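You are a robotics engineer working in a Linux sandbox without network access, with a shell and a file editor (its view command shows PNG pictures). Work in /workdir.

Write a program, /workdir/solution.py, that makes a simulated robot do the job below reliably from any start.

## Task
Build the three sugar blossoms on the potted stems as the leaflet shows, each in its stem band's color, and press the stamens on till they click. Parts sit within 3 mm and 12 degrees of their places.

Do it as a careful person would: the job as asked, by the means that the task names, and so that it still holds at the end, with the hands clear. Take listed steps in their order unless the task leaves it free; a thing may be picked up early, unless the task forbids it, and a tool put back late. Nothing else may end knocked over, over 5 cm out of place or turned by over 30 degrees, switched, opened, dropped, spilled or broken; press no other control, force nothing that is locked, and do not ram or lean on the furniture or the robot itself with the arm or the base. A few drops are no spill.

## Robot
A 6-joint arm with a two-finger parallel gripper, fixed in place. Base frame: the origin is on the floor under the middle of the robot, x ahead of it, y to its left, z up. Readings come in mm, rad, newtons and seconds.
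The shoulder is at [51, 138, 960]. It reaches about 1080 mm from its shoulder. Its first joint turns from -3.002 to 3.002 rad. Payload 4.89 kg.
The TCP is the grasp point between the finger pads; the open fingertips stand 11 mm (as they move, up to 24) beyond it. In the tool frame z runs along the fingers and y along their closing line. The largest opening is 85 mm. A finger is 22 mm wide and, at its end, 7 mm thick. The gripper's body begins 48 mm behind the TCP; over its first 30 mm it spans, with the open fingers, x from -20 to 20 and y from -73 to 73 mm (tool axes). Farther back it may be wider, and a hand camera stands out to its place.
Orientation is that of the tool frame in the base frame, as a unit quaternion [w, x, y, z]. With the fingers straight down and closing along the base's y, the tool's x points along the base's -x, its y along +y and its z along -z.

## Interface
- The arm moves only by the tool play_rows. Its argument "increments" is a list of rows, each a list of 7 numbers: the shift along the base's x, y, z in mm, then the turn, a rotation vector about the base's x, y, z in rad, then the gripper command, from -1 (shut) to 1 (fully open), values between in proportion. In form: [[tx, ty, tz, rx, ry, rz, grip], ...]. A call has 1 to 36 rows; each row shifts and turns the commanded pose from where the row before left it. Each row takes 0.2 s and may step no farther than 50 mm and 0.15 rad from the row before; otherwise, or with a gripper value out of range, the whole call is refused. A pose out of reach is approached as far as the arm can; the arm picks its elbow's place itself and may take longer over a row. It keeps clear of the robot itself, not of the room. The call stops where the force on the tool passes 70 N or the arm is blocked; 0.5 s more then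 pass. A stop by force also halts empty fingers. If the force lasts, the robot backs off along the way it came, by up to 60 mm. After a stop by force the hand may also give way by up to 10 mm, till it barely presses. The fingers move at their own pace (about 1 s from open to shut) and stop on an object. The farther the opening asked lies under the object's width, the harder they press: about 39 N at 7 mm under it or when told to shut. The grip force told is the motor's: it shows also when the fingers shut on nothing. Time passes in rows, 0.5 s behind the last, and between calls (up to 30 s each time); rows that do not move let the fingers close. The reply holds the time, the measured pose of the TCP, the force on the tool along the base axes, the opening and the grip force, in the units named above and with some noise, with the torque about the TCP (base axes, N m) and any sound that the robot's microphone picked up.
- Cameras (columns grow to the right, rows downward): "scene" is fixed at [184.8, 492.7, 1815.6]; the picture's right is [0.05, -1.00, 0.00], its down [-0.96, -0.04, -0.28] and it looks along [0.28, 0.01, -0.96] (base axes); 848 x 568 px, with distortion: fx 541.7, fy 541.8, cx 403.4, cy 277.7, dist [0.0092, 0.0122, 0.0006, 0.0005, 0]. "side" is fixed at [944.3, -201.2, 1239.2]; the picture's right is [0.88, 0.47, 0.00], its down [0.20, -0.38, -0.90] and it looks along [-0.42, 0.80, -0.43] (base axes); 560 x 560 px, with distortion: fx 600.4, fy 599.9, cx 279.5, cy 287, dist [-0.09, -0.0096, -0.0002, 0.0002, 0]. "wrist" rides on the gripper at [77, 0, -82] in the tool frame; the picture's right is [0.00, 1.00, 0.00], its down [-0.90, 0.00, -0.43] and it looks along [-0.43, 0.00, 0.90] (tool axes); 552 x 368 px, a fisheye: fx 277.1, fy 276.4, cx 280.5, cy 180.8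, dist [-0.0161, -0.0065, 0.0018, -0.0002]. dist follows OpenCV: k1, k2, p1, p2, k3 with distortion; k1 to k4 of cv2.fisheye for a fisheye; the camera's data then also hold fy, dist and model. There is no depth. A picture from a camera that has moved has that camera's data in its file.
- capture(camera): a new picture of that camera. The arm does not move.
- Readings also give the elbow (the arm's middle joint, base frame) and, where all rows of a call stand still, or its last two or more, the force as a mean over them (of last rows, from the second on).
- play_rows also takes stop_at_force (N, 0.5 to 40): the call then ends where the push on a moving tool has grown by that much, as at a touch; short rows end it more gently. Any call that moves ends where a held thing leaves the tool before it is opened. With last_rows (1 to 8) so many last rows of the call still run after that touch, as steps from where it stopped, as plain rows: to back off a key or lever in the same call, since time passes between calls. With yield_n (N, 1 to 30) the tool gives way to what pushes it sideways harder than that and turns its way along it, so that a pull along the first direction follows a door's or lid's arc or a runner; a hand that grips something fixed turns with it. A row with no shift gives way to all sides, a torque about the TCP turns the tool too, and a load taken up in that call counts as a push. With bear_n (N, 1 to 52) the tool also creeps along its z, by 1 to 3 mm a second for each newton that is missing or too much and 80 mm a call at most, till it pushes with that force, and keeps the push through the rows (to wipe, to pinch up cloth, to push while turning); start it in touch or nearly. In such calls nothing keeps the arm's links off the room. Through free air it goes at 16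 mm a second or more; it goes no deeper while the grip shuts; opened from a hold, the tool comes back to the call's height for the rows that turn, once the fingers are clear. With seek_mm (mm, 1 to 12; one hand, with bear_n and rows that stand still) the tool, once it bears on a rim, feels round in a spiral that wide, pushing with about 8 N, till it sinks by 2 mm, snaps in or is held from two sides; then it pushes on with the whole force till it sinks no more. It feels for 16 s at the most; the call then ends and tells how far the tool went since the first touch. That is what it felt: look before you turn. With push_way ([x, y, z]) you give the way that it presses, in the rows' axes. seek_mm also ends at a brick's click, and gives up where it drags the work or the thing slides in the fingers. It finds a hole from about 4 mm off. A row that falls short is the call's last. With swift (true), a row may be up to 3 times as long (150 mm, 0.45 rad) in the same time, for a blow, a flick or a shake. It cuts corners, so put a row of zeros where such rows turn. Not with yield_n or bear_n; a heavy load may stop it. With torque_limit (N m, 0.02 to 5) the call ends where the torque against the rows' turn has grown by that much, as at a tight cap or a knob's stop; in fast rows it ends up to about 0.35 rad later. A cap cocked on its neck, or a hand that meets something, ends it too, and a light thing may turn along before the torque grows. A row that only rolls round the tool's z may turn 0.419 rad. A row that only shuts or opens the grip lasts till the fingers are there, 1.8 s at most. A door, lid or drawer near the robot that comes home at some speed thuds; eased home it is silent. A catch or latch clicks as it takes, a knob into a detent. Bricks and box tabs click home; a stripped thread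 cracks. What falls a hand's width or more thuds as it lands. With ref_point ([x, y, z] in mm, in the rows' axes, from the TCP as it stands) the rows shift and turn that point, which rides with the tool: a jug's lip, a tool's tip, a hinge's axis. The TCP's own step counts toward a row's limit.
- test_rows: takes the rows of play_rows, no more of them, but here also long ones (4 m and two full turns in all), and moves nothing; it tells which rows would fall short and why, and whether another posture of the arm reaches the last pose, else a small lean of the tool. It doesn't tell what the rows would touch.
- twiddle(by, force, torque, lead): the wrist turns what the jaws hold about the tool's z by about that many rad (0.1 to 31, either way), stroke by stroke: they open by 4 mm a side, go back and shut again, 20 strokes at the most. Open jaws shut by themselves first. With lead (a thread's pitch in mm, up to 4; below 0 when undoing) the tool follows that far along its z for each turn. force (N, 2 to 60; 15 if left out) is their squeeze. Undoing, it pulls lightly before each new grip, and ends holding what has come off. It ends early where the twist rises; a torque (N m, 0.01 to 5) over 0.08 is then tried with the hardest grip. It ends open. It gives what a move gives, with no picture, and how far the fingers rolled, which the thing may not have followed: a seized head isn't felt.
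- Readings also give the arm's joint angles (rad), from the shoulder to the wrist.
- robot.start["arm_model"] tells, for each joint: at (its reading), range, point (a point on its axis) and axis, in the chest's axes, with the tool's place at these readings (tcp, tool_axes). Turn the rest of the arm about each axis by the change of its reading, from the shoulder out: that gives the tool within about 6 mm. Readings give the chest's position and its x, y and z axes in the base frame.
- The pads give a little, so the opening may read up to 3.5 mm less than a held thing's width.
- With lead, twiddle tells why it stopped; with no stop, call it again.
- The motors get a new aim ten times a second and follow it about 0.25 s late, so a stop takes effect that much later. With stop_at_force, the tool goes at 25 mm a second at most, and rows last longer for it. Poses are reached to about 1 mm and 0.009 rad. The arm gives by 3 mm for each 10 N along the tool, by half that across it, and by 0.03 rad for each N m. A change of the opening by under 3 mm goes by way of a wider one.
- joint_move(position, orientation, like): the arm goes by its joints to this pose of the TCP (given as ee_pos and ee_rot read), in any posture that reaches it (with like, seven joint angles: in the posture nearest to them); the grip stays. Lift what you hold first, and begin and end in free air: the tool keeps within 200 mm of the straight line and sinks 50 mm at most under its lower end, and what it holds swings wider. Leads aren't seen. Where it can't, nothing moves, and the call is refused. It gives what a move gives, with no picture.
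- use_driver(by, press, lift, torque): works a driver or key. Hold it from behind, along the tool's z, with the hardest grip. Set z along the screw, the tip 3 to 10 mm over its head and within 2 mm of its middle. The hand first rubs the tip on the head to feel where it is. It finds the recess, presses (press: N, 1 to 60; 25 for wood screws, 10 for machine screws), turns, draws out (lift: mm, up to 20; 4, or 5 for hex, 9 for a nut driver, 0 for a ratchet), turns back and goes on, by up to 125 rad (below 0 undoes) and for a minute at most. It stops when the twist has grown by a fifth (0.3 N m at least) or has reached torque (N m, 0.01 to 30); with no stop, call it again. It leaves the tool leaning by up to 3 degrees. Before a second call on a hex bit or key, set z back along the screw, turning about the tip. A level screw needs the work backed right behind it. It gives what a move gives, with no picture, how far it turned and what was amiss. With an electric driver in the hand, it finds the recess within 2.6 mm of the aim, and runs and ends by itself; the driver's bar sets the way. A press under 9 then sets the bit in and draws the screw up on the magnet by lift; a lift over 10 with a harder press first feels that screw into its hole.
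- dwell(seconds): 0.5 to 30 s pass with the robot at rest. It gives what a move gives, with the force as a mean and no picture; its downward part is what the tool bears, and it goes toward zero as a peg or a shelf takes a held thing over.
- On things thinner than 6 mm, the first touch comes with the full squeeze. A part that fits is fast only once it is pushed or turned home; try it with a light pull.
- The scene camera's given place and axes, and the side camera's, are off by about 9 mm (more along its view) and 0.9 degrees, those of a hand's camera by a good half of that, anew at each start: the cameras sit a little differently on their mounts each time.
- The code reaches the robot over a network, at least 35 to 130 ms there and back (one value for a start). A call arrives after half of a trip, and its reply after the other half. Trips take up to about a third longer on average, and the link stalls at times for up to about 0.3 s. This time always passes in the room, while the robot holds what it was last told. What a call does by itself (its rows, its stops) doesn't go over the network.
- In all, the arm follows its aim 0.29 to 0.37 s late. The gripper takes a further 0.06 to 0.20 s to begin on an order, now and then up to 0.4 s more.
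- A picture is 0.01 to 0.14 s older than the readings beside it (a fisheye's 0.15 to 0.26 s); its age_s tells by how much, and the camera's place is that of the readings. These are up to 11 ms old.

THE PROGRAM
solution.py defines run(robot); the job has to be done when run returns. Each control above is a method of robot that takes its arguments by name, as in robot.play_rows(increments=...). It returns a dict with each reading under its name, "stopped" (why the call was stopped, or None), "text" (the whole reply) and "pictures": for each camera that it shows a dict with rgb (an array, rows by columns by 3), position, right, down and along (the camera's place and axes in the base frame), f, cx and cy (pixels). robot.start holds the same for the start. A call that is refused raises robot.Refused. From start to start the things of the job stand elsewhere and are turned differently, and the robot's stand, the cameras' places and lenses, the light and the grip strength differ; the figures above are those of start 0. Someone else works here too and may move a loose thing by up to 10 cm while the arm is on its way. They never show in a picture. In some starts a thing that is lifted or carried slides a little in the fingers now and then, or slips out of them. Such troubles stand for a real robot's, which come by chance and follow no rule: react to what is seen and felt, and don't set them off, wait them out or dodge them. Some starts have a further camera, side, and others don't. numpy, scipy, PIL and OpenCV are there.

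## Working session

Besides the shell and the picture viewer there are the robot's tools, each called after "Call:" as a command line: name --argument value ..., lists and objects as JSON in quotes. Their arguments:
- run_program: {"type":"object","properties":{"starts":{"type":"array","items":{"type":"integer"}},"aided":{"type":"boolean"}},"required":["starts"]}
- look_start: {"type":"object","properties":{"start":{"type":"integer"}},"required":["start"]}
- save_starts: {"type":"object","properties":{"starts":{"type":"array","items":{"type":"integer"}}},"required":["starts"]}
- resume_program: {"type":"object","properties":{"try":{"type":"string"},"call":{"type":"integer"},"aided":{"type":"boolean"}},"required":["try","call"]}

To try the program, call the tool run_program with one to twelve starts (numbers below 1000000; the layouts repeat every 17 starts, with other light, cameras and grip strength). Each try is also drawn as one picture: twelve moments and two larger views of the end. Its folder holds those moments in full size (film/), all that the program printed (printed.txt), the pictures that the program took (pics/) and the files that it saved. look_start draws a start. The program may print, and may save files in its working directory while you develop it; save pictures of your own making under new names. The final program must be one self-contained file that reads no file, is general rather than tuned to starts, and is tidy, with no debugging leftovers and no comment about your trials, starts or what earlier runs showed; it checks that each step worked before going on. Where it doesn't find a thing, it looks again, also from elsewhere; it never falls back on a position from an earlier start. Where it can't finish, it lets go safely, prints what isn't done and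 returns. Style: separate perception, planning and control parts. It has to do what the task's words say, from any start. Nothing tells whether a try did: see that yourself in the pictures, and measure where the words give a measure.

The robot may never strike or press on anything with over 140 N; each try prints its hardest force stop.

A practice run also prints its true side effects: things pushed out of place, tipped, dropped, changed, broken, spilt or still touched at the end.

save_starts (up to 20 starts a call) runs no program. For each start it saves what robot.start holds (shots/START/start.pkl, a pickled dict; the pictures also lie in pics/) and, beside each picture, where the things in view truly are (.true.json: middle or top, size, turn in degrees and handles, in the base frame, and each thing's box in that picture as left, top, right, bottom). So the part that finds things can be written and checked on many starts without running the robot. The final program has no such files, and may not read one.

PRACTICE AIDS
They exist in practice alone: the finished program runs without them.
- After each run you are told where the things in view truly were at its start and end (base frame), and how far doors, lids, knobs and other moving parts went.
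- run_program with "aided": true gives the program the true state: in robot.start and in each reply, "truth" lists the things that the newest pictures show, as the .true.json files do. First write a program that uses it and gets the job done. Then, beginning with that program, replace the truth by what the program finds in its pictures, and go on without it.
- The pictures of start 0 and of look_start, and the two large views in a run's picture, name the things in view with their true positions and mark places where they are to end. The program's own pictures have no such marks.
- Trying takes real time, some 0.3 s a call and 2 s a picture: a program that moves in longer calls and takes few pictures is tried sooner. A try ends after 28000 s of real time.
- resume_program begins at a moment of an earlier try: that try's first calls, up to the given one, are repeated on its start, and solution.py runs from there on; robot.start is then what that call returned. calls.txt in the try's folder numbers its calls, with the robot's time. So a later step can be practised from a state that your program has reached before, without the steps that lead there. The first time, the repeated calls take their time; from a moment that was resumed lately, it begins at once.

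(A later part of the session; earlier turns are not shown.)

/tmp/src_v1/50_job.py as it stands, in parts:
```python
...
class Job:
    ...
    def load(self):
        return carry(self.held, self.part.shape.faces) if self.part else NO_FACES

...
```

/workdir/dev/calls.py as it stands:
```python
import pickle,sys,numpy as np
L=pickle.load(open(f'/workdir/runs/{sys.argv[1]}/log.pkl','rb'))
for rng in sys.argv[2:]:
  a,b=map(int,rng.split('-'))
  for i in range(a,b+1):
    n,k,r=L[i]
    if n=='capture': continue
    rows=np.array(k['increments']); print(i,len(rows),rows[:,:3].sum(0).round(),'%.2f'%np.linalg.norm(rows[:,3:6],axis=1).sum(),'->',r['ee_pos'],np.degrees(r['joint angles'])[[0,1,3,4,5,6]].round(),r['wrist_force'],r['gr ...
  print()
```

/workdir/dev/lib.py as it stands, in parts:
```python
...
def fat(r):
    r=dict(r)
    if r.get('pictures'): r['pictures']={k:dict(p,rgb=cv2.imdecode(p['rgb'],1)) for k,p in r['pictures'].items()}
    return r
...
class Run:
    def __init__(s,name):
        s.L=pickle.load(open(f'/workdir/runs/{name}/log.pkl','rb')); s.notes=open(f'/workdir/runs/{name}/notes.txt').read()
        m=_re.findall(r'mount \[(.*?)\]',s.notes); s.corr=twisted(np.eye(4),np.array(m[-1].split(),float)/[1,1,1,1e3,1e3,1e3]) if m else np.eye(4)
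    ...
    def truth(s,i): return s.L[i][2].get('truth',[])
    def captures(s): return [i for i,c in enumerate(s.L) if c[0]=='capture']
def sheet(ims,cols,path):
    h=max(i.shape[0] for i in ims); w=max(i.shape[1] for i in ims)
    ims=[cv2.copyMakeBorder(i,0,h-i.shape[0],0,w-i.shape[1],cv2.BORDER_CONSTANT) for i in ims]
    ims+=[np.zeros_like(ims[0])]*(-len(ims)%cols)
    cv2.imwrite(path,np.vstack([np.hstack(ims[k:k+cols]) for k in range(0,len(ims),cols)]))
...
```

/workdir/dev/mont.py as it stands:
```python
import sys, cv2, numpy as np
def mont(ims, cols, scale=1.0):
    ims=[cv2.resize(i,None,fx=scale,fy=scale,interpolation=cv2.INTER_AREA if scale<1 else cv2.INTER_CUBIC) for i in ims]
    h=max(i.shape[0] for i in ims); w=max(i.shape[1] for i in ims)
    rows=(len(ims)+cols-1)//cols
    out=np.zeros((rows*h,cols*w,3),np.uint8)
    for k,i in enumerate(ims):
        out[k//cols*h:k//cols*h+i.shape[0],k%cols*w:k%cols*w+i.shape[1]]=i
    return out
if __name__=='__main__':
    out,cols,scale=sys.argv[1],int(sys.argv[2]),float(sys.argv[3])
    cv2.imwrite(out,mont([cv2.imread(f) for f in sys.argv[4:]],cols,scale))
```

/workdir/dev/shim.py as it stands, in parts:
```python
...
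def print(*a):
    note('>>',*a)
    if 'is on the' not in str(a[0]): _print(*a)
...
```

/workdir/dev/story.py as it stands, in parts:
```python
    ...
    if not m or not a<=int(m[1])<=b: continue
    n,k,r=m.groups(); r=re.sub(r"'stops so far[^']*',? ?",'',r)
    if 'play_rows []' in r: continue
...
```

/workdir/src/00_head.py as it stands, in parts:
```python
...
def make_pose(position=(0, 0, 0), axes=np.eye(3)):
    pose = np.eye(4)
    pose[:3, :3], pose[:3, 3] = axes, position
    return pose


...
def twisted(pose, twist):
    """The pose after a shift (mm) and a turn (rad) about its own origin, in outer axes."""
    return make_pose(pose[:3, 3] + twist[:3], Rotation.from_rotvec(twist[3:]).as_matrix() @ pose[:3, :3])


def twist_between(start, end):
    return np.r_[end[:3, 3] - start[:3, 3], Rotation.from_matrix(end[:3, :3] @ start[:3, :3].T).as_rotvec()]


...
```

View /tmp/o.png

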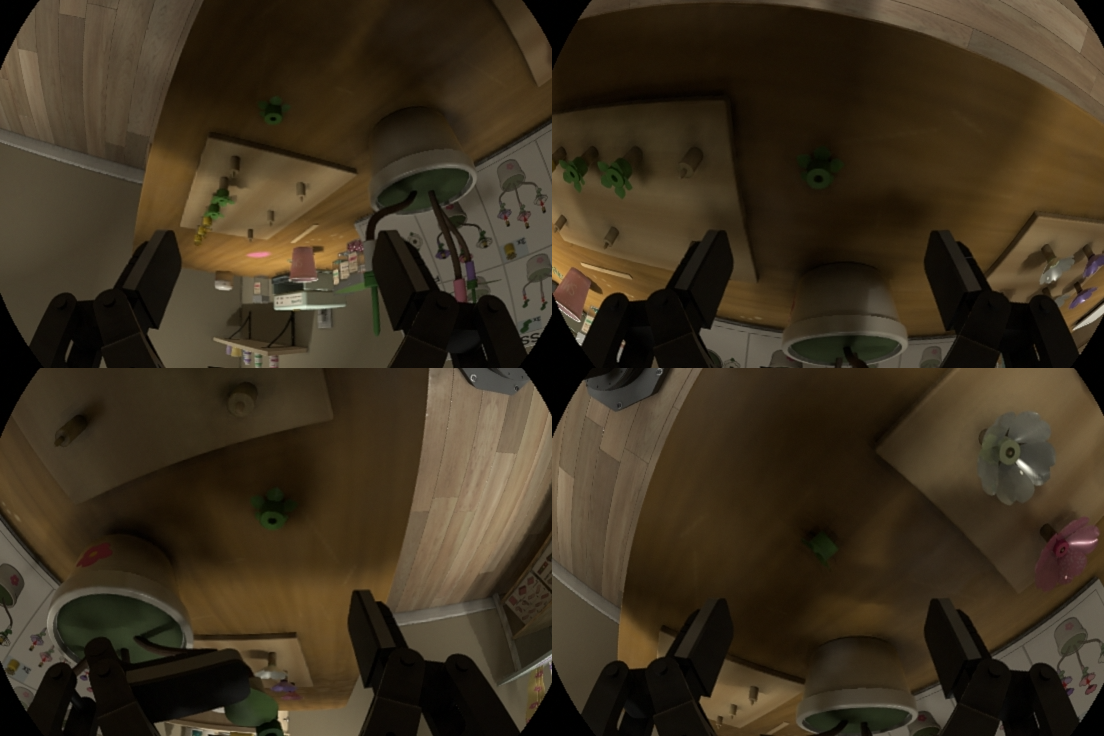

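```bash
cd /workdir; grep -n -E "board of greens (was out|has moved|is not)" runs/014_start7/notes.txt | head -5; n=$(grep -n -E "board of greens (was out|has moved|is not)" runs/014_start7/notes.txt | head -1 | cut -d: -f1); sed -n "$((n-8)),$((n+14))p" runs/014_start7/notes.txt | cut -c1-200; echo; n=$(grep -n -E "board of petals is not" runs/014_start0/notes.txt | head -1 | cut -d: -f1); sed -n "$((n-8)),$((n+1))p" runs/014_start0/notes.txt | cut -c1-200; cat dev/looselib.py; cat /tmp/s1.py /tmp/g1.py
```

```text
1229:2104 t4476 >> Trying again: the board of greens was out of sight.
1236:2106 t4479 >> Trying again: the board of greens has moved.
1248:2112 t4487 >> Trying again: the board of greens was out of sight.
1255:2114 t4490 >> Trying again: the board of greens has moved.
2098 t4467 pick yellow stamen True yaw 40.01 pitch 0.00 rel 0.00 12.60 24.60
2099 t4471 !! play_rows ['stops so far: 1, the hardest at 72 N'] [681.8, 392.5, 1010.9] 24.80
2100 t4471 confirm board of greens edge 0.17 16.55 colour 0.33 1.00 [612.3  486.75 750.06] -37.75
2100 t4471 discover board of greens 0.40 [700.04 427.03 750.06] -57.00
2100 t4471 confirm board of greens edge 0.17 17.86 colour 0.32 1.00 [698.5  426.41 750.06] -56.94
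2101 t4474 !! play_rows ['stops so far: 1, the hardest at 72 N'] [557.1, 360.8, 1018.8] 24.80
2103 t4476 !! play_rows ['stops so far: 1, the hardest at 72 N'] [481.3, 447.7, 1020.4] 24.80
2104 t4476 confirm board of greens edge 0.30 37.09 colour 0.37 1.00 [614.62 487.67 750.06] -38.09
2104 t4476 >> Trying again: the board of greens was out of sight.
2104 t4476 grip cost 1.23
2104 t4476 pick yellow stamen True yaw 39.05 pitch 0.00 rel 0.00 12.60 24.60
2105 t4479 !! play_rows ['stops so far: 1, the hardest at 72 N'] [686.2, 396.9, 1010.2] 24.80
2106 t4479 confirm board of greens edge 0.17 16.42 colour 0.28 1.00 [612.89 487.51 750.06] -38.22
2106 t4479 discover board of greens 0.38 [635.62 491.67 750.06] -30.00
2106 t4479 confirm board of greens edge 0.25 17.63 colour 0.41 1.00 [635.53 492.03 750.06] -29.20
2106 t4479 >> Trying again: the board of greens has moved.
2106 t4479 grip cost 1.28
2106 t4479 pick yellow stamen True yaw 47.94 pitch 0.00 rel 0.00 12.60 24.60
2107 t4482 !! play_rows ['stops so far: 1, the hardest at 72 N'] [719.5, 411.7, 1010.5] 24.80
2108 t4482 confirm board of greens edge 0.23 16.43 colour 0.34 1.00 [636.66 491.88 750.06] -29.29
2108 t4482 discover board of greens 0.34 [722.03 396.03 750.06] -105.00
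2108 t4482 confirm board of greens edge 0.14 17.66 colour 0.33 1.00 [722.66 396.12 750.06] -104.89
2109 t4484 !! play_rows ['stops so far: 1, the hardest at 72 N'] [580.0, 367.3, 1019.9] 24.80

1015 t1900 confirm board of petals edge 0.18 197.40 colour 0.31 1.00 [291.54 769.93 750.14] -43.89
1015 t1900 discover board of petals 0.51 [301.21 799.8  750.14] -25.00
1015 t1900 confirm board of petals edge 0.11 191.51 colour 0.39 1.00 [296.89 798.6  750.14] -27.00
1016 t1902 !! play_rows ['stops so far: 1, the hardest at 88 N'] [314.1, 645.9, 1012.3] 52.80
1018 t1905 !! play_rows ['stops so far: 1, the hardest at 88 N'] [208.8, 674.2, 1012.0] 52.80
1019 t1905 confirm board of petals edge 0.14 326.16 colour 0.29 1.00 [291.01 768.95 750.14] -44.30
1019 t1905 discover board of petals 0.41 [301.21 796.8  750.14] -27.00
1019 t1905 confirm board of petals edge 0.12 311.03 colour 0.34 1.00 [296.83 796.48 750.14] -28.03
1019 t1905 >> Trying again: the board of petals is not to be seen.
1019 t1905 grip cost 0.11
exec(open('/workdir/dev/lib.py').read())
D=pickle.load(open('/workdir/dev/drops.pkl','rb')); K={k.name:k for k in STEPS}; _runs={}
def getrun(n):
    if n not in _runs: _runs.clear(); _runs[n]=Run(n); R=_runs[n]; R.cast=np.array(_re.findall(r'cast \[(.*?)\]',R.notes)[-1].split(),float)
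    return _runs[n]
def vws(R,a,b):
    vs=[R.view(i) for i in R.captures() if a<=i<b]
    for v in vs: v.cast=R.cast
    return vs
def known_at(R,a,b,c=None):
    out={}
    for i in [i for i in R.captures() if a<=i<b]:
        for t in R.truth(i):
            if t['name'] in KINDS and (c is None or np.linalg.norm(t['centre']-c)>5): out[t['name'],tuple(np.round(np.array(t['centre'])/8))]=t
    res=[]
    for t in out.values():
        k=KINDS[t['name']]; T=make_pose(t['centre'],turn('ZY',[t['yaw'],t['tilt']]))@upright(-np.array(CENTRE[k],float))
        for col in (['green'] if k in(LEAVES,CALYX) else ['yellow'] if k is STAMEN else PETAL_COLOURS): res.append((col,carry(T,part_solid(k))))
    return res
exec(open('/workdir/dev/looselib.py').read())
cand=[]
def note(*a): cand.append(a)
out=[]
for j,d in enumerate(D):
    if (j*2)//len(D)!=int(sys.argv[1]) or j in (28,51,62): continue
    R=getrun(d['run']); sc,_=true_scene(int(d['run'].split('start')[1])); sc.parts=[]
    part=Part(K[d['kind']],d['colour'],None,None); t=time.time()
    first=R.captures()[8]
    if getattr(R,'first',None) is None:
        v=vws(R,0,first); R.leaflet=sc.leaflet=find_leaflet(v,match_views(v)); R.first=v,known_at(R,0,first)+sc.coloured()
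    sc.leaflet=R.leaflet; pot=sc.coloured(); cand.clear()
    mid=np.r_[(d['a']+d['b'])/2,750]
    P=spot_loose(part,(vws(R,d['n0'],d['n1']),known_at(R,d['n0'],d['n1'],d['c'])+pot),R.first,sc.resting_places(mid,np.linalg.norm(d['a']-d['b'])/2+130))
    e=[np.linalg.norm((p-d['c'])*[1,1,.5]) for p in P]; k=next((i for i,x in enumerate(e) if x<0.6*radius_of(part.kind)+6),None)
    if k!=0 or cand[0][2]<0.3: print(j,d['colour'],d['kind'],d['tilt'],d['c'][2]-750,'rank',k,[(round(float(c[2]),2),(c[3]-d['c']).round().tolist()) for c in cand][:3])
    if k is None: continue
    vs=vws(R,d['n1'],d['n2']); kn=known_at(R,d['n1'],d['n2'],d['c'])+pot
    s,pose=fit_loose(part,vs,kn,NO_FACES,P[k]); c=cand[-1]; err=c[6]-d['c']
    if np.linalg.norm(err)>2.6 or abs(c[7]-d['tilt'])>7 or s<0.45: print('  fit',j,d['kind'],d['tilt'],'-> %.0f score %.2f'%(c[7],s),err.round(1))
    # wrong things: another kind of the same colour at the same place, and nothing
    other={LEAVES:CALYX,CALYX:LEAVES,LARGE_RING:SMALL_RING,SMALL_RING:LARGE_RING}.get(part.kind)
    s2=fit_loose(Part(other,d['colour'],None,None),vs,kn,NO_FACES,P[k])[0] if other else 0
    s3=fit_loose(part,vs,known_at(R,d['n1'],d['n2'])+pot,NO_FACES,P[k]+[45,0,0])[0]
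    out.append((d['kind'],s,s2,s3))
for k in K: print(k,*[np.sort([o[i] for o in out if o[0]==k]) for i in (1,2,3)])
exec(open('/workdir/dev/looselib.py').read())
exec(open('/workdir/dev/planeval.py').read().split('def leaflet')[1].join(['def leaflet','']).split('if __name__')[0])
F={r[0]:r for i in (0,1) for r in pickle.load(open('/tmp/loose%d.pkl'%i,'rb'))}
last={}
def note(*a): last[a[0]]=a[1:]
def scene_for(d):
    R=getrun(d['run']); sc,Re=true_scene(int(d['run'].split('start')[1])); leaflet(sc)
    T=[t for i in R.captures() if d['n0']<=i<d['n2'] for t in R.truth(i) if t['name'] in KINDS]
    keep=[]
    for p in sc.parts:   # parts still on their pins or on the pot
        if any(KINDS[t['name']] is p.kind and np.linalg.norm(t['centre']-carry(p.pose,CENTRE[p.kind]))<6 for t in T): keep.append(p)
        elif STEPS.index(p.kind)>STEPS.index(K[d['kind']]): keep.append(p)
    for k in STEPS[:STEPS.index(K[d['kind']])]:
        for st in range(3): keep.append(Part(k,'green',sc.pot,inverse(sc.pot.pose)@sc.seat(k,st)))
    sc.parts=keep; return sc,Re
if __name__=='__main__':
  for j,d in enumerate(D):
    if j%2!=int(sys.argv[1]) or F[j][1] is None or d['c'][2]>900: continue
    sc,Re=scene_for(d); part=Part(K[d['kind']],d['colour'],None,F[j][1]); sc.parts.append(part); P=Planner(sc,Re); t=time.time()
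    g=P.choose_grip(part,j%3); o='%d %s tilt %.0f z%.0f '%(j,d['kind'],tilt_of(part.pose),d['c'][2]-750)
    if g is not None: print(o,'grip c%.1f pitch %.0f rel %.0f %.1fs'%(last['grip cost'][0],tool_pitch(part.pose@g),180-tilt_of(g),time.time()-t)); continue
    t1=time.time(); r=P.choose_pinch(part)
    if r is None: print(o,'NONE',last['pinch cost']); continue
    pi,op=r; held=inverse(pi.tool)@part.pose; t2=time.time(); lay=P.choose_laying(part,held,pi.width)
    print(o,'PINCH c%.1f n%d pitch %.0f w%.0f o%.0f'%(*last['pinch cost'],tool_pitch(pi.tool),pi.width,op),'NOLAY' if lay is None else 'lay c%.1f pitch %.0f tilt %.0f fall %.0f'%(last['laying cost'][0],tool_pitch(lay),tilt_of(lay@held),carry(lay@held,part_solid(part.kind))[:,2].min()-750),'%.0f %.0f %.0fs'%(t1-t,t2-t1,time.time()-t2))
```

```bash
cd /workdir; cat > /tmp/c3.py <<'E'
exec(open('/workdir/dev/lib.py').read())
R=Run('014_start0')
cs=[i for i in R.captures() if 750<i<790]; print(cs)
ims=[cv2.cvtColor(fat(R.L[i][2])['pictures']['wrist']['rgb'],cv2.COLOR_RGB2BGR) for i in (752,755,766,769,772,778)if i in cs]
sheet(ims,2,'/tmp/o.png')
for t in R.truth(772): 
    if 'ring' in t['name'] or 'plate' in t['name']: print(t['name'],t['centre'],t.get('yaw'),t.get('tilt'))
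E
python /tmp/c3.py;  grep -E "^(7[5-8][0-9]) " runs/014_start0/notes.txt | cut -c1-200
```

```text
[751, 753, 755, 758, 760, 762, 764, 766, 769, 772, 775, 778, 781]
large petal ring [580.0, 635.0, 909.0] -41.0 0
small petal ring [327.0, 678.0, 782.0] -44.0 0
large petal ring [386.0, 748.0, 782.0] -28.0 72
small petal ring [197.0, 802.0, 782.0] -44.0 0
large petal ring [522.0, 495.0, 919.0] -41.0 0
small petal ring [262.0, 740.0, 782.0] -44.0 0
750 t1327 !! play_rows ['stops so far: 1, the hardest at 88 N'] [543.7, 662.1, 1006.7] 60.90
751 t1327 confirm pot edge 0.44 501.00 colour 0.77 0.46 [550.42 563.87 749.5 ] -112.42
751 t1327 part white large ring edge 0.50 129.71 colour 0.62 1.00 moved [-0.04  0.02  0.42] -0.46 [0.5  0.5  0.26 0.25 0.25 0.5 ]
751 t1327 >> The white large ring is on the white stem.
751 t1327 grip cost 0.08
751 t1327 pick pink large ring True yaw 64.52 pitch 0.00 rel 0.00 54.90 66.90
752 t1329 !! play_rows ['stops so far: 1, the hardest at 88 N'] [391.9, 748.9, 1007.1] 66.80
753 t1329 confirm board of petals edge 0.36 274.81 colour 0.69 1.00 [291.75 770.36 750.44] -43.46
754 t1333 !! play_rows ['stops so far: 1, the hardest at 88 N'] [388.1, 740.1, 832.4] 66.80
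755 t1333 part pink large ring edge 0.03 238.25 colour 0.16 1.00 moved [-0.92 -2.38 -0.03] 23.18 [0.03 0.03 0.03 0.02 0.02 0.03]
755 t1333 stays board of petals 0.34 479.48 [0.15 0.22 0.01]
755 t1333 >> Trying again: the pink large ring is not where it was.
756 t1335 !! play_rows ['stops so far: 1, the hardest at 88 N'] [388.7, 740.4, 1006.5] 66.80
757 t1338 !! play_rows ['stops so far: 1, the hardest at 88 N'] [250.6, 721.0, 1008.4] 66.80
759 t1341 !! play_rows ['stops so far: 1, the hardest at 88 N'] [357.6, 662.9, 1009.8] 66.80
761 t1344 !! play_rows ['stops so far: 1, the hardest at 88 N'] [472.8, 630.5, 1007.4] 66.80
763 t1348 !! play_rows ['stops so far: 1, the hardest at 88 N'] [366.8, 701.4, 1024.3] 66.80
764 t1348 confirm board of petals edge 0.50 636.77 colour 0.91 1.00 [291.52 770.4  750.37] -43.46
764 t1348 candidate pink large ring 0.78 [385.97 746.81 788.  ]
764 t1348 candidate pink large ring 0.60 [393.85 864.99 788.  ]
764 t1348 candidate pink large ring 0.13 [366.27 782.27 756.  ]
764 t1348 candidate pink large ring 0.06 [255.97 731.06 756.  ]
765 t1354 !! play_rows ['stops so far: 1, the hardest at 88 N'] [386.9, 747.3, 853.8] 85.40
767 t1356 !! play_rows ['stops so far: 1, the hardest at 88 N'] [388.6, 748.4, 1007.6] 85.40
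768 t1361 !! play_rows ['stops so far: 1, the hardest at 88 N'] [387.6, 748.1, 852.5] 85.40
770 t1362 !! play_rows ['stops so far: 1, the hardest at 88 N'] [387.9, 747.1, 1006.3] 85.40
771 t1367 !! play_rows ['stops so far: 1, the hardest at 88 N'] [388.4, 748.0, 853.9] 85.40
772 t1367 loose pink large ring cover 0.34 edge 0.20 [385.59 747.76 782.22] 71.72 [(70, 0.3), (70, 0.25), (100, 0.15), (90, 0.15), (110, 0.14)]
773 t1371 !! play_rows ['stops so far: 1, the hardest at 88 N'] [386.4, 746.8, 1007.2] 85.40
774 t1378 !! play_rows ['stops so far: 1, the hardest at 88 N'] [391.3, 865.6, 854.0] 85.40
776 t1380 !! play_rows ['stops so far: 1, the hardest at 88 N'] [375.7, 830.2, 1007.5] 85.40
777 t1385 !! play_rows ['stops so far: 1, the hardest at 88 N'] [394.8, 860.4, 854.7] 85.40
779 t1387 !! play_rows ['stops so far: 1, the hardest at 88 N'] [395.0, 862.0, 1010.8] 85.40
780 t1392 !! play_rows ['stops so far: 1, the hardest at 88 N'] [398.7, 863.1, 854.9] 85.40
781 t1392 loose pink large ring cover 0.74 edge 0.24 [408.52 888.31 766.1 ] 178.59 [(180, 0.46), (180, 0.4), (0, 0.32), (0, 0.31), (160, 0.3)]
781 t1392 grip cost inf
781 t1392 pinch cost 3.43 1116
781 t1392 pick pink large ring False yaw 76.92 pitch 30.00 rel 150.68 56.13 66.74
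782 t1397 !! play_rows ['stops so far: 1, the hardest at 88 N'] [377.9, 829.5, 1009.4] 85.40
783 t1403 !! play_rows ['stops so far: 1, the hardest at 88 N'] [410.4, 886.1, 816.3] 67.20
784 t1404 !! play_rows ['stops so far: 1, the hardest at 88 N'] [411.5, 886.1, 800.1] 67.20
785 t1405 !! play_rows ['stops so far: 1, the hardest at 88 N'] [409.2, 886.9, 800.0] 67.20
786 t1407 !! play_rows ['stops so far: 1, the hardest at 88 N'] [408.9, 888.8, 779.7] 67.20
787 t1408 !! play_rows ['stops so far: 1, the hardest at 88 N'] [408.9, 886.5, 779.9] 67.20
788 t1409 !! play_rows ['stops so far: 1, the hardest at 88 N'] [409.0, 886.4, 780.2] 52.00
789 t1411 !! play_rows ['stops so far: 1, the hardest at 88 N'] [408.9, 886.3, 780.5] 46.50
789 t1411 gripped 46.50 1.80 [-0.2  -0.51  1.18] [ 0.11 -0.7   1.07]
```

```bash
cd /workdir; cat > /tmp/c3.py <<'E'
exec(open('/workdir/dev/lib.py').read())
R=Run('014_start0')
ims=[cv2.cvtColor(fat(R.L[i][2])['pictures']['wrist']['rgb'],cv2.COLOR_RGB2BGR) for i in (766,769,772,778,781,2*0+R.captures()[6])]
sheet(ims,2,'/tmp/o.png')
E
python /tmp/c3.py
```

```text
(no output)
```

View /tmp/o.png

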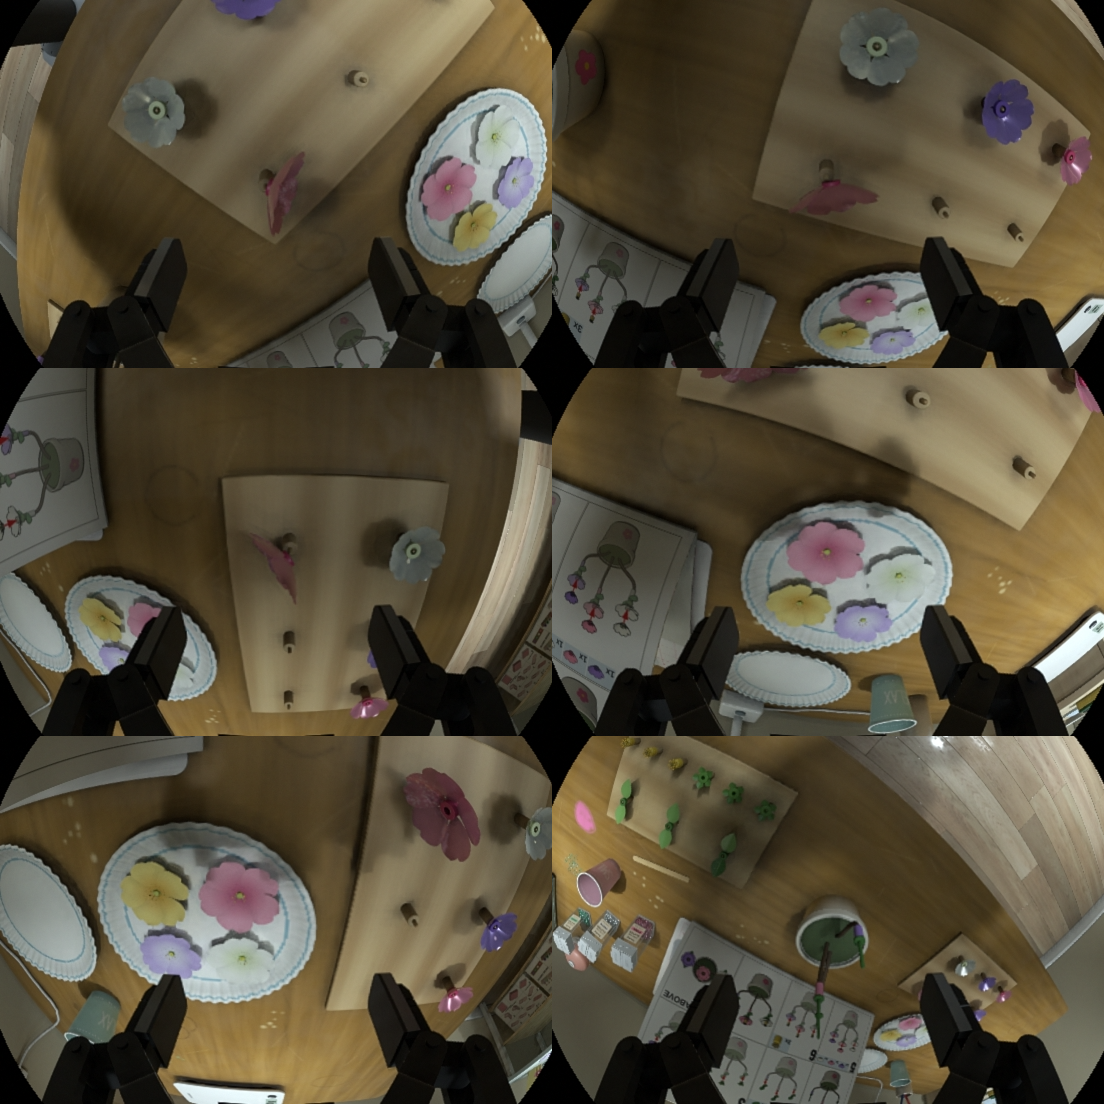

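```bash
cd /workdir; grep -h -E "^[0-9]+ t[0-9]+ !! " runs/014_start*/notes.txt | sed -E "s/^[0-9]+ t[0-9]+ !! //; s/'stops so far[^']*',? ?//; s/\] \[[0-9].*//; s/[0-9]+(\.[0-9]+)?/N/g" | sort | uniq -c | sort -rn | cut -c1-330 | head -20; grep -h -c "fell short" runs/014_start*/notes.txt; grep -h "fell short" runs/014_start{0,3,9}/notes.txt | head -8 | cut -c1-120
```

```text
   1764 play_rows [
     19 play_rows ['stopped in row N: the held thing left the tool; the commanded pose is now the measured one'
      9 play_rows ['heard: thud'
      8 play_rows ["stopped in row N: the force on the tool changed by as much as was asked; the commanded pose now lies on the row's line, as far along as the tool got"
      6 play_rows ['heard: thud', 
      3 play_rows ['heard: snap'
      2 play_rows ['stopped in row N: the force on the tool passed its limit at N N (the readings are from after the stop); the commanded pose is now the measured one'
      2 play_rows ['heard: snap', 
      1 play_rows ['out of reach, approached as far as the arm can: row N (row N: joint N at its end (N is at the shoulder); short by N mm and N rad)', 
      1 play_rows ['out of reach, approached as far as the arm can: row N (row N: joint N at its end (N is at the shoulder); short by N mm and N rad)'
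      1 play_rows ['heard: thud, thud', 
      1 play_rows ['heard: thud, thud'
      1 play_rows ['heard: thud', 'stopped in row N: the held thing left the tool; the commanded pose is now the measured one'
4
2
6
1
1184 t2118 >> Trying again: a move was cut short (it fell short).
1431 t2437 >> Trying again: a move was cut short (it fell short).
1798 t2906 >> Trying again: a move was cut short (it fell short).
1973 t3130 >> Trying again: a move was cut short (it fell short).
1795 t3592 >> Trying again: a move was cut short (it fell short).
2384 t5170 >> Trying again: a move was cut short (it fell short).
909 t1746 >> Trying again: a move was cut short (it fell short).
```

```bash
cd /workdir; python dev/calls.py 014_start0 1182-1186 1429-1432 1796-1799; python dev/calls.py 014_start3 1793-1797 2383-2385;  python dev/calls.py 014_start9 907-911; grep -h "out of reach" runs/014_start*/notes.txt | cut -c1-300; grep -h "held thing left" runs/014_start9/notes.txt runs/012*/notes.txt | cut -c1-200 | head
```

```text
1182 6 [59. 78. -6.] 0.32 -> [255.9, 749.4, 1007.8] [65. 40. 55. 95. 90. -1.] [0.4, -1.0, 0.0] 52.8  
1184 8 [  47. -107.    6.] 0.61 -> [301.7, 642.8, 1013.0] [ 56.  23.  83. 112.  84. -43.] [-0.1, 1.2, -0.2] 52.8  
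1185 8 [-35. 107.  -4.] 0.63 -> [268.2, 749.6, 1008.6] [65. 41. 54. 94. 90.  0.] [-0.1, -0.4, -0.1] 52.8  

1429 9 [-106.   29.    0.] 0.87 -> [204.3, 662.1, 1013.8] [ 67.  22.  85. 114.  92.  17.] [0.4, -0.1, 0.3] 52.8  
1431 6 [124.  16.  -6.] 0.32 -> [327.9, 676.9, 1007.2] [ 58.  33.  67. 100.  90.  -8.] [0.1, 0.0, 0.1] 52.8  
1432 3 [ 4. 11.  1.] 0.03 -> [332.6, 688.9, 1008.9] [58. 34. 64. 99. 90. -7.] [0.1, -0.8, 0.5] 52.8  

1796 9 [-106.   29.   -0.] 0.87 -> [196.4, 673.1, 1016.4] [ 68.  23.  83. 114.  92.  17.] [0.9, 0.1, -0.3] 52.8  
1798 6 [59. 78. -6.] 0.32 -> [254.4, 749.6, 1011.6] [65. 40. 55. 95. 89. -2.] [0.5, -0.6, -0.1] 52.8  
1799 3 [12.  0. -3.] 0.06 -> [267.5, 751.4, 1008.3] [65. 41. 54. 94. 90.  0.] [0.6, 0.1, -0.3] 52.8  

1794 5 [  0.   0. 179.] 0.00 -> [637.9, 484.4, 1013.6] [ 30.  36.  60.  97.  90. -79.] [0.2, 0.5, -0.1] 85.1  
1795 31 [ -28.  -24. -179.] 2.44 -> [606.6, 464.0, 833.7] [ 30.  40.  82. 122.  90.  61.] [-0.2, 0.7, 0.5] 85.1  
1796 5 [  0.   0. 176.] 0.00 -> [607.1, 462.9, 1009.3] [ 30.  31.  70. 101.  90.  61.] [-0.7, 0.3, 0.2] 85.1  
1797 6 [-137.  -28.    0.] 0.19 -> [469.9, 434.8, 1009.4] [ 37.  14.  96. 114.  99.  64.] [0.1, -0.6, -0.1] 85.1  

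2383 6 [  0.   0. 187.] 0.00 -> [616.9, 367.2, 1004.9] [ 22.  24.  81. 105.  90.  60.] [-0.7, 0.0, 0.3] 84.9  
2384 22 [   0.   -0. -187.] 1.22 -> [616.7, 368.7, 817.0] [ 22.  36.  93. 129.  90. -10.] [0.5, 0.0, -0.1] 84.9  
2385 6 [  0.   0. 193.] 0.00 -> [617.4, 368.1, 1011.8] [ 22.  24.  80. 104.  90. -10.] [0.0, 0.4, -0.1] 84.9  

908 3 [ 0.  0. 87.] 0.00 -> [571.8, 575.1, 1016.7] [ 34.  37.  60.  98.  78. -84.] [0.0, -0.2, -0.2] 85.3  
909 28 [-49.  13. -63.] 2.40 -> [523.4, 586.3, 955.0] [ 41.  37.  68. 105.  90.  60.] [0.3, 0.4, 1.0] 85.3  
910 2 [ 0.  0. 54.] 0.00 -> [523.9, 587.4, 1007.3] [41. 36. 62. 98. 90. 60.] [0.0, 0.4, 0.0] 85.3  
911 3 [-15.  19.   0.] 0.09 -> [508.6, 605.8, 1008.8] [ 45.  36.  63. 101.  94.  63.] [-0.4, 0.5, 0.1] 85.3  

998 t2117 !! play_rows ['out of reach, approached as far as the arm can: row 13 (row 13: joint 3 at its end (1 is at the shoulder); short by 17.0 mm and 0.0 rad)'] [375.1, 988.7, 974.0] 85.20
1773 t3900 !! play_rows ['out of reach, approached as far as the arm can: row 8 (row 8: joint 3 at its end (1 is at the shoulder); short by 12.0 mm and 0.0 rad)', 'stops so far: 1, the hardest at 72 N'] [306.5, 885.6, 934.3] 67.30
531 t932 !! play_rows ['stopped in row 3: the held thing left the tool; the commanded pose is now the measured one'] [457.7, 444.4, 767.9] 69.10
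187 t290 !! play_rows ['heard: thud', 'stopped in row 9: the held thing left the tool; the commanded pose is now the measured one'] [641.9, 583.9, 1010.3] 21.50
187 t290 >> Trying again: a move was cut short (stopped in row 9: the held thing left the tool; the commanded pose is now the measured one).
416 t557 !! play_rows ['heard: thud', 'stopped in row 8: the held thing left the tool; the commanded pose is now the measured one'] [575.9, 452.4, 1007.0] 7.80
416 t557 >> Trying again: a move was cut short (stopped in row 8: the held thing left the tool; the commanded pose is now the measured one).
```

```bash
cd /workdir; cat > /tmp/d1.py <<'E'
exec(open('/workdir/dev/lib.py').read())
def rp(r):
    w,x,y,z=r['ee_rot']; return make_pose(r['ee_pos'],Rotation.from_quat([x,y,z,w]).as_matrix())
for name in sys.argv[1:]:
    L=pickle.load(open(f'/workdir/runs/{name}/log.pkl','rb')); aim=rp(L[0][2]); out=[]
    for i,(n,k,r) in enumerate(L[:1500]):
        if n!='play_rows': continue
        for row in k['increments']: aim=twisted(aim,np.array(row[:6]))
        d=twist_between(aim,rp(r))
        if r['stopped'] or np.linalg.norm(d[:3])>12: aim=rp(r); out.append((i,d*np.nan))
        else: out.append((i,d))
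    a=np.array([o[1] for o in out]); print(name,len(a),'resets',np.isnan(a[:,0]).sum(),'max',np.nanmax(np.abs(a),axis=0)*[1,1,1,57,57,57])
    print(' '.join('%d:%s'%(i,np.round(d[:3]).astype(int).tolist() if d[0]==d[0] else 'R') for i,d in out[::len(out)//22]).replace(', ',','))
E
python /tmp/d1.py 012_start2 012_start5 012_start13 014_start0
```

```text
012_start2 396 resets 0 max [5.41 4.98 9.24 0.33 0.36 0.76]
1:[0,0,0] 32:[-3,0,2] 56:[-2,1,1] 81:[-3,1,1] 103:[-4,1,0] 128:[-4,0,1] 151:[-3,1,3] 174:[-4,1,3] 199:[-3,2,4] 224:[-3,1,3] 247:[-5,2,4] 270:[-4,2,3] 295:[-4,2,3] 317:[-4,2,4] 340:[-5,2,4] 365:[-4,3,4] 388:[-4,2,4] 413:[-4,3,4] 435:[-4,3,5] 458:[-5,3,4] 480:[-5,4,5] 505:[-5,3,6]
012_start5 405 resets 0 max [5.41 2.81 4.   0.53 0.33 0.44]
1:[-1,1,1] 31:[-3,-1,-1] 55:[-1,0,0] 78:[-2,0,0] 103:[-2,-1,0] 125:[-3,-1,-1] 148:[-2,-1,-2] 173:[-2,0,-1] 195:[-3,0,-2] 219:[-4,0,-2] 243:[-2,0,-1] 267:[-3,0,-2] 291:[-3,-1,1] 314:[-3,-1,-1] 339:[-2,0,-1] 362:[-1,-1,1] 387:[-2,0,0] 410:[-3,0,-1] 435:[-2,0,-2] 456:[-4,1,0] 479:[-1,0,-1] 502:[-2,2,-3] 524:[-2,1,1]
012_start13 140 resets 1 max [3.1  5.31 2.18 0.48 0.36 0.49]
1:[-2,0,1] 13:[-1,-1,1] 23:[0,-1,0] 32:[0,-3,0] 39:[-1,-1,0] 47:[0,0,1] 55:[0,-2,0] 63:[0,-1,1] 71:[0,-1,1] 78:[-1,-1,0] 87:[-2,0,0] 96:[0,-2,0] 103:[-1,-1,0] 110:[0,-1,2] 119:[-1,-1,1] 129:[0,-2,0] 135:[0,-2,1] 144:[-2,-1,2] 152:[-1,-2,1] 161:[0,-1,0] 167:[-1,-2,1] 175:[2,-2,0] 183:[-2,-2,0] 192:[0,-5,0]
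014_start0 969 resets 11 max [10.97 10.67  7.8   0.97  1.07  1.92]
1:[0,0,-1] 64:[0,1,0] 117:[3,3,1] 176:[2,3,3] 238:[-1,0,1] 301:[1,-1,1] 362:[-3,1,1] 425:[-2,1,2] 489:[-5,2,4] 546:[-4,2,4] 608:[0,0,0] 669:[1,-1,-2] 732:[2,-1,0] 793:[2,1,0] 857:[2,0,1] 923:[0,0,2] 987:[-1,1,-1] 1060:[-3,2,-2] 1148:[-8,-1,-4] 1235:[-2,-1,-1] 1323:[-2,-5,1] 1411:[-4,-9,0] 1498:[1,-2,3]
```

```bash
cd /workdir; cat > /tmp/d2.py <<'E'
exec(open('/workdir/dev/lib.py').read())
def rp(r):
    w,x,y,z=r['ee_rot']; return make_pose(r['ee_pos'],Rotation.from_quat([x,y,z,w]).as_matrix())
for name in sys.argv[1:]:
  L=pickle.load(open(f'/workdir/runs/{name}/log.pkl','rb'))
  for dp,dr in ((9,9),(1,3),(2,4),(0,2),(1,4)):
    aim=rp(L[0][2]); out=[]
    for i,(n,k,r) in enumerate(L[:1500]):
        if n!='play_rows': continue
        if r['stopped']: aim=rp(r); continue
        for row in k['increments']: aim=twisted(aim,np.r_[np.round(row[:3],dp),np.round(row[3:6],dr)])
        out.append(twist_between(aim,rp(r)))
    a=np.array(out); print(name,dp,dr,'rms',np.sqrt((a**2).mean(0))*[1,1,1,57,57,57],'last',a[-20:].mean(0)*[1,1,1,57,57,57])
E
python /tmp/d2.py 012_start2 012_start5 012_start6 012_start9; sed -n 30,34p runs/012_start2/calls.txt
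```

```text
012_start2 9 9 rms [3.77 2.31 3.68 0.13 0.11 0.41] last [-4.34  3.15  6.32 -0.03  0.1  -0.28]
012_start2 1 3 rms [0.38 0.41 0.56 0.92 0.6  1.98] last [ 0.45 -0.03  0.74  1.3  -0.21 -1.68]
012_start2 2 4 rms [3.6  2.41 3.47 0.16 0.11 0.26] last [-4.14  3.25  6.05  0.06  0.18 -0.08]
012_start2 0 2 rms [19.03  7.94 19.32  3.08  3.54 14.79] last [-23.17  11.18 -23.87   3.07   5.01  12.1 ]
012_start2 1 4 rms [0.38 0.41 0.56 0.16 0.11 0.26] last [ 0.45 -0.03  0.74  0.06  0.18 -0.08]
012_start5 9 9 rms [2.45 0.84 1.25 0.17 0.14 0.19] last [-1.52  1.25 -0.99  0.28 -0.1   0.17]
012_start5 1 3 rms [0.67 0.64 0.78 0.25 0.37 1.76] last [-0.36  0.21  0.34 -0.16  0.13 -2.41]
012_start5 2 4 rms [2.48 0.86 1.3  0.16 0.15 0.19] last [-1.47  1.5  -1.04  0.25 -0.13  0.16]
012_start5 0 2 rms [ 3.69 20.38 25.59  1.91  1.73  3.49] last [ -6.41  28.93 -34.89   4.11  -3.08   7.37]
012_start5 1 4 rms [0.67 0.64 0.78 0.16 0.15 0.19] last [-0.36  0.21  0.34  0.25 -0.13  0.16]
012_start6 9 9 rms [1.87 2.23 1.07 0.11 0.16 0.17] last [-1.57 -2.32  1.46  0.02 -0.09  0.18]
012_start6 1 3 rms [0.65 0.59 0.71 0.2  0.31 0.97] last [ 0.02 -0.11  0.34 -0.09 -0.34 -0.39]
012_start6 2 4 rms [1.77 2.12 1.04 0.11 0.14 0.18] last [-1.35 -2.11  1.38  0.04 -0.04  0.3 ]
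012_start6 0 2 rms [17.72  9.32 46.3   2.72  2.73  4.12] last [-22.73 -13.05 -61.63   2.25   1.04  -4.98]
012_start6 1 4 rms [0.65 0.59 0.71 0.11 0.14 0.18] last [ 0.02 -0.11  0.34  0.04 -0.04  0.3 ]
012_start9 9 9 rms [2.02 1.88 0.95 0.14 0.15 0.28] last [-1.41  0.79 -1.48 -0.06  0.07 -0.27]
012_start9 1 3 rms [0.44 0.52 0.4  0.76 0.4  0.9 ] last [ 0.29 -0.58 -0.09  0.72  0.42 -0.89]
012_start9 2 4 rms [1.66 2.26 0.98 0.14 0.15 0.29] last [-0.97  1.28 -1.54 -0.07  0.11 -0.32]
012_start9 0 2 rms [ 6.8   9.73 28.07  5.97  2.79 12.07] last [  7.14  11.49 -38.38   7.46   1.95   9.82]
012_start9 1 4 rms [0.44 0.52 0.4  0.14 0.15 0.29] last [ 0.29 -0.58 -0.09 -0.07  0.11 -0.32]
30 56.6 s play_rows
31 56.7 s capture
32 59.7 s play_rows
33 59.8 s capture
34 61.1 s play_rows
```

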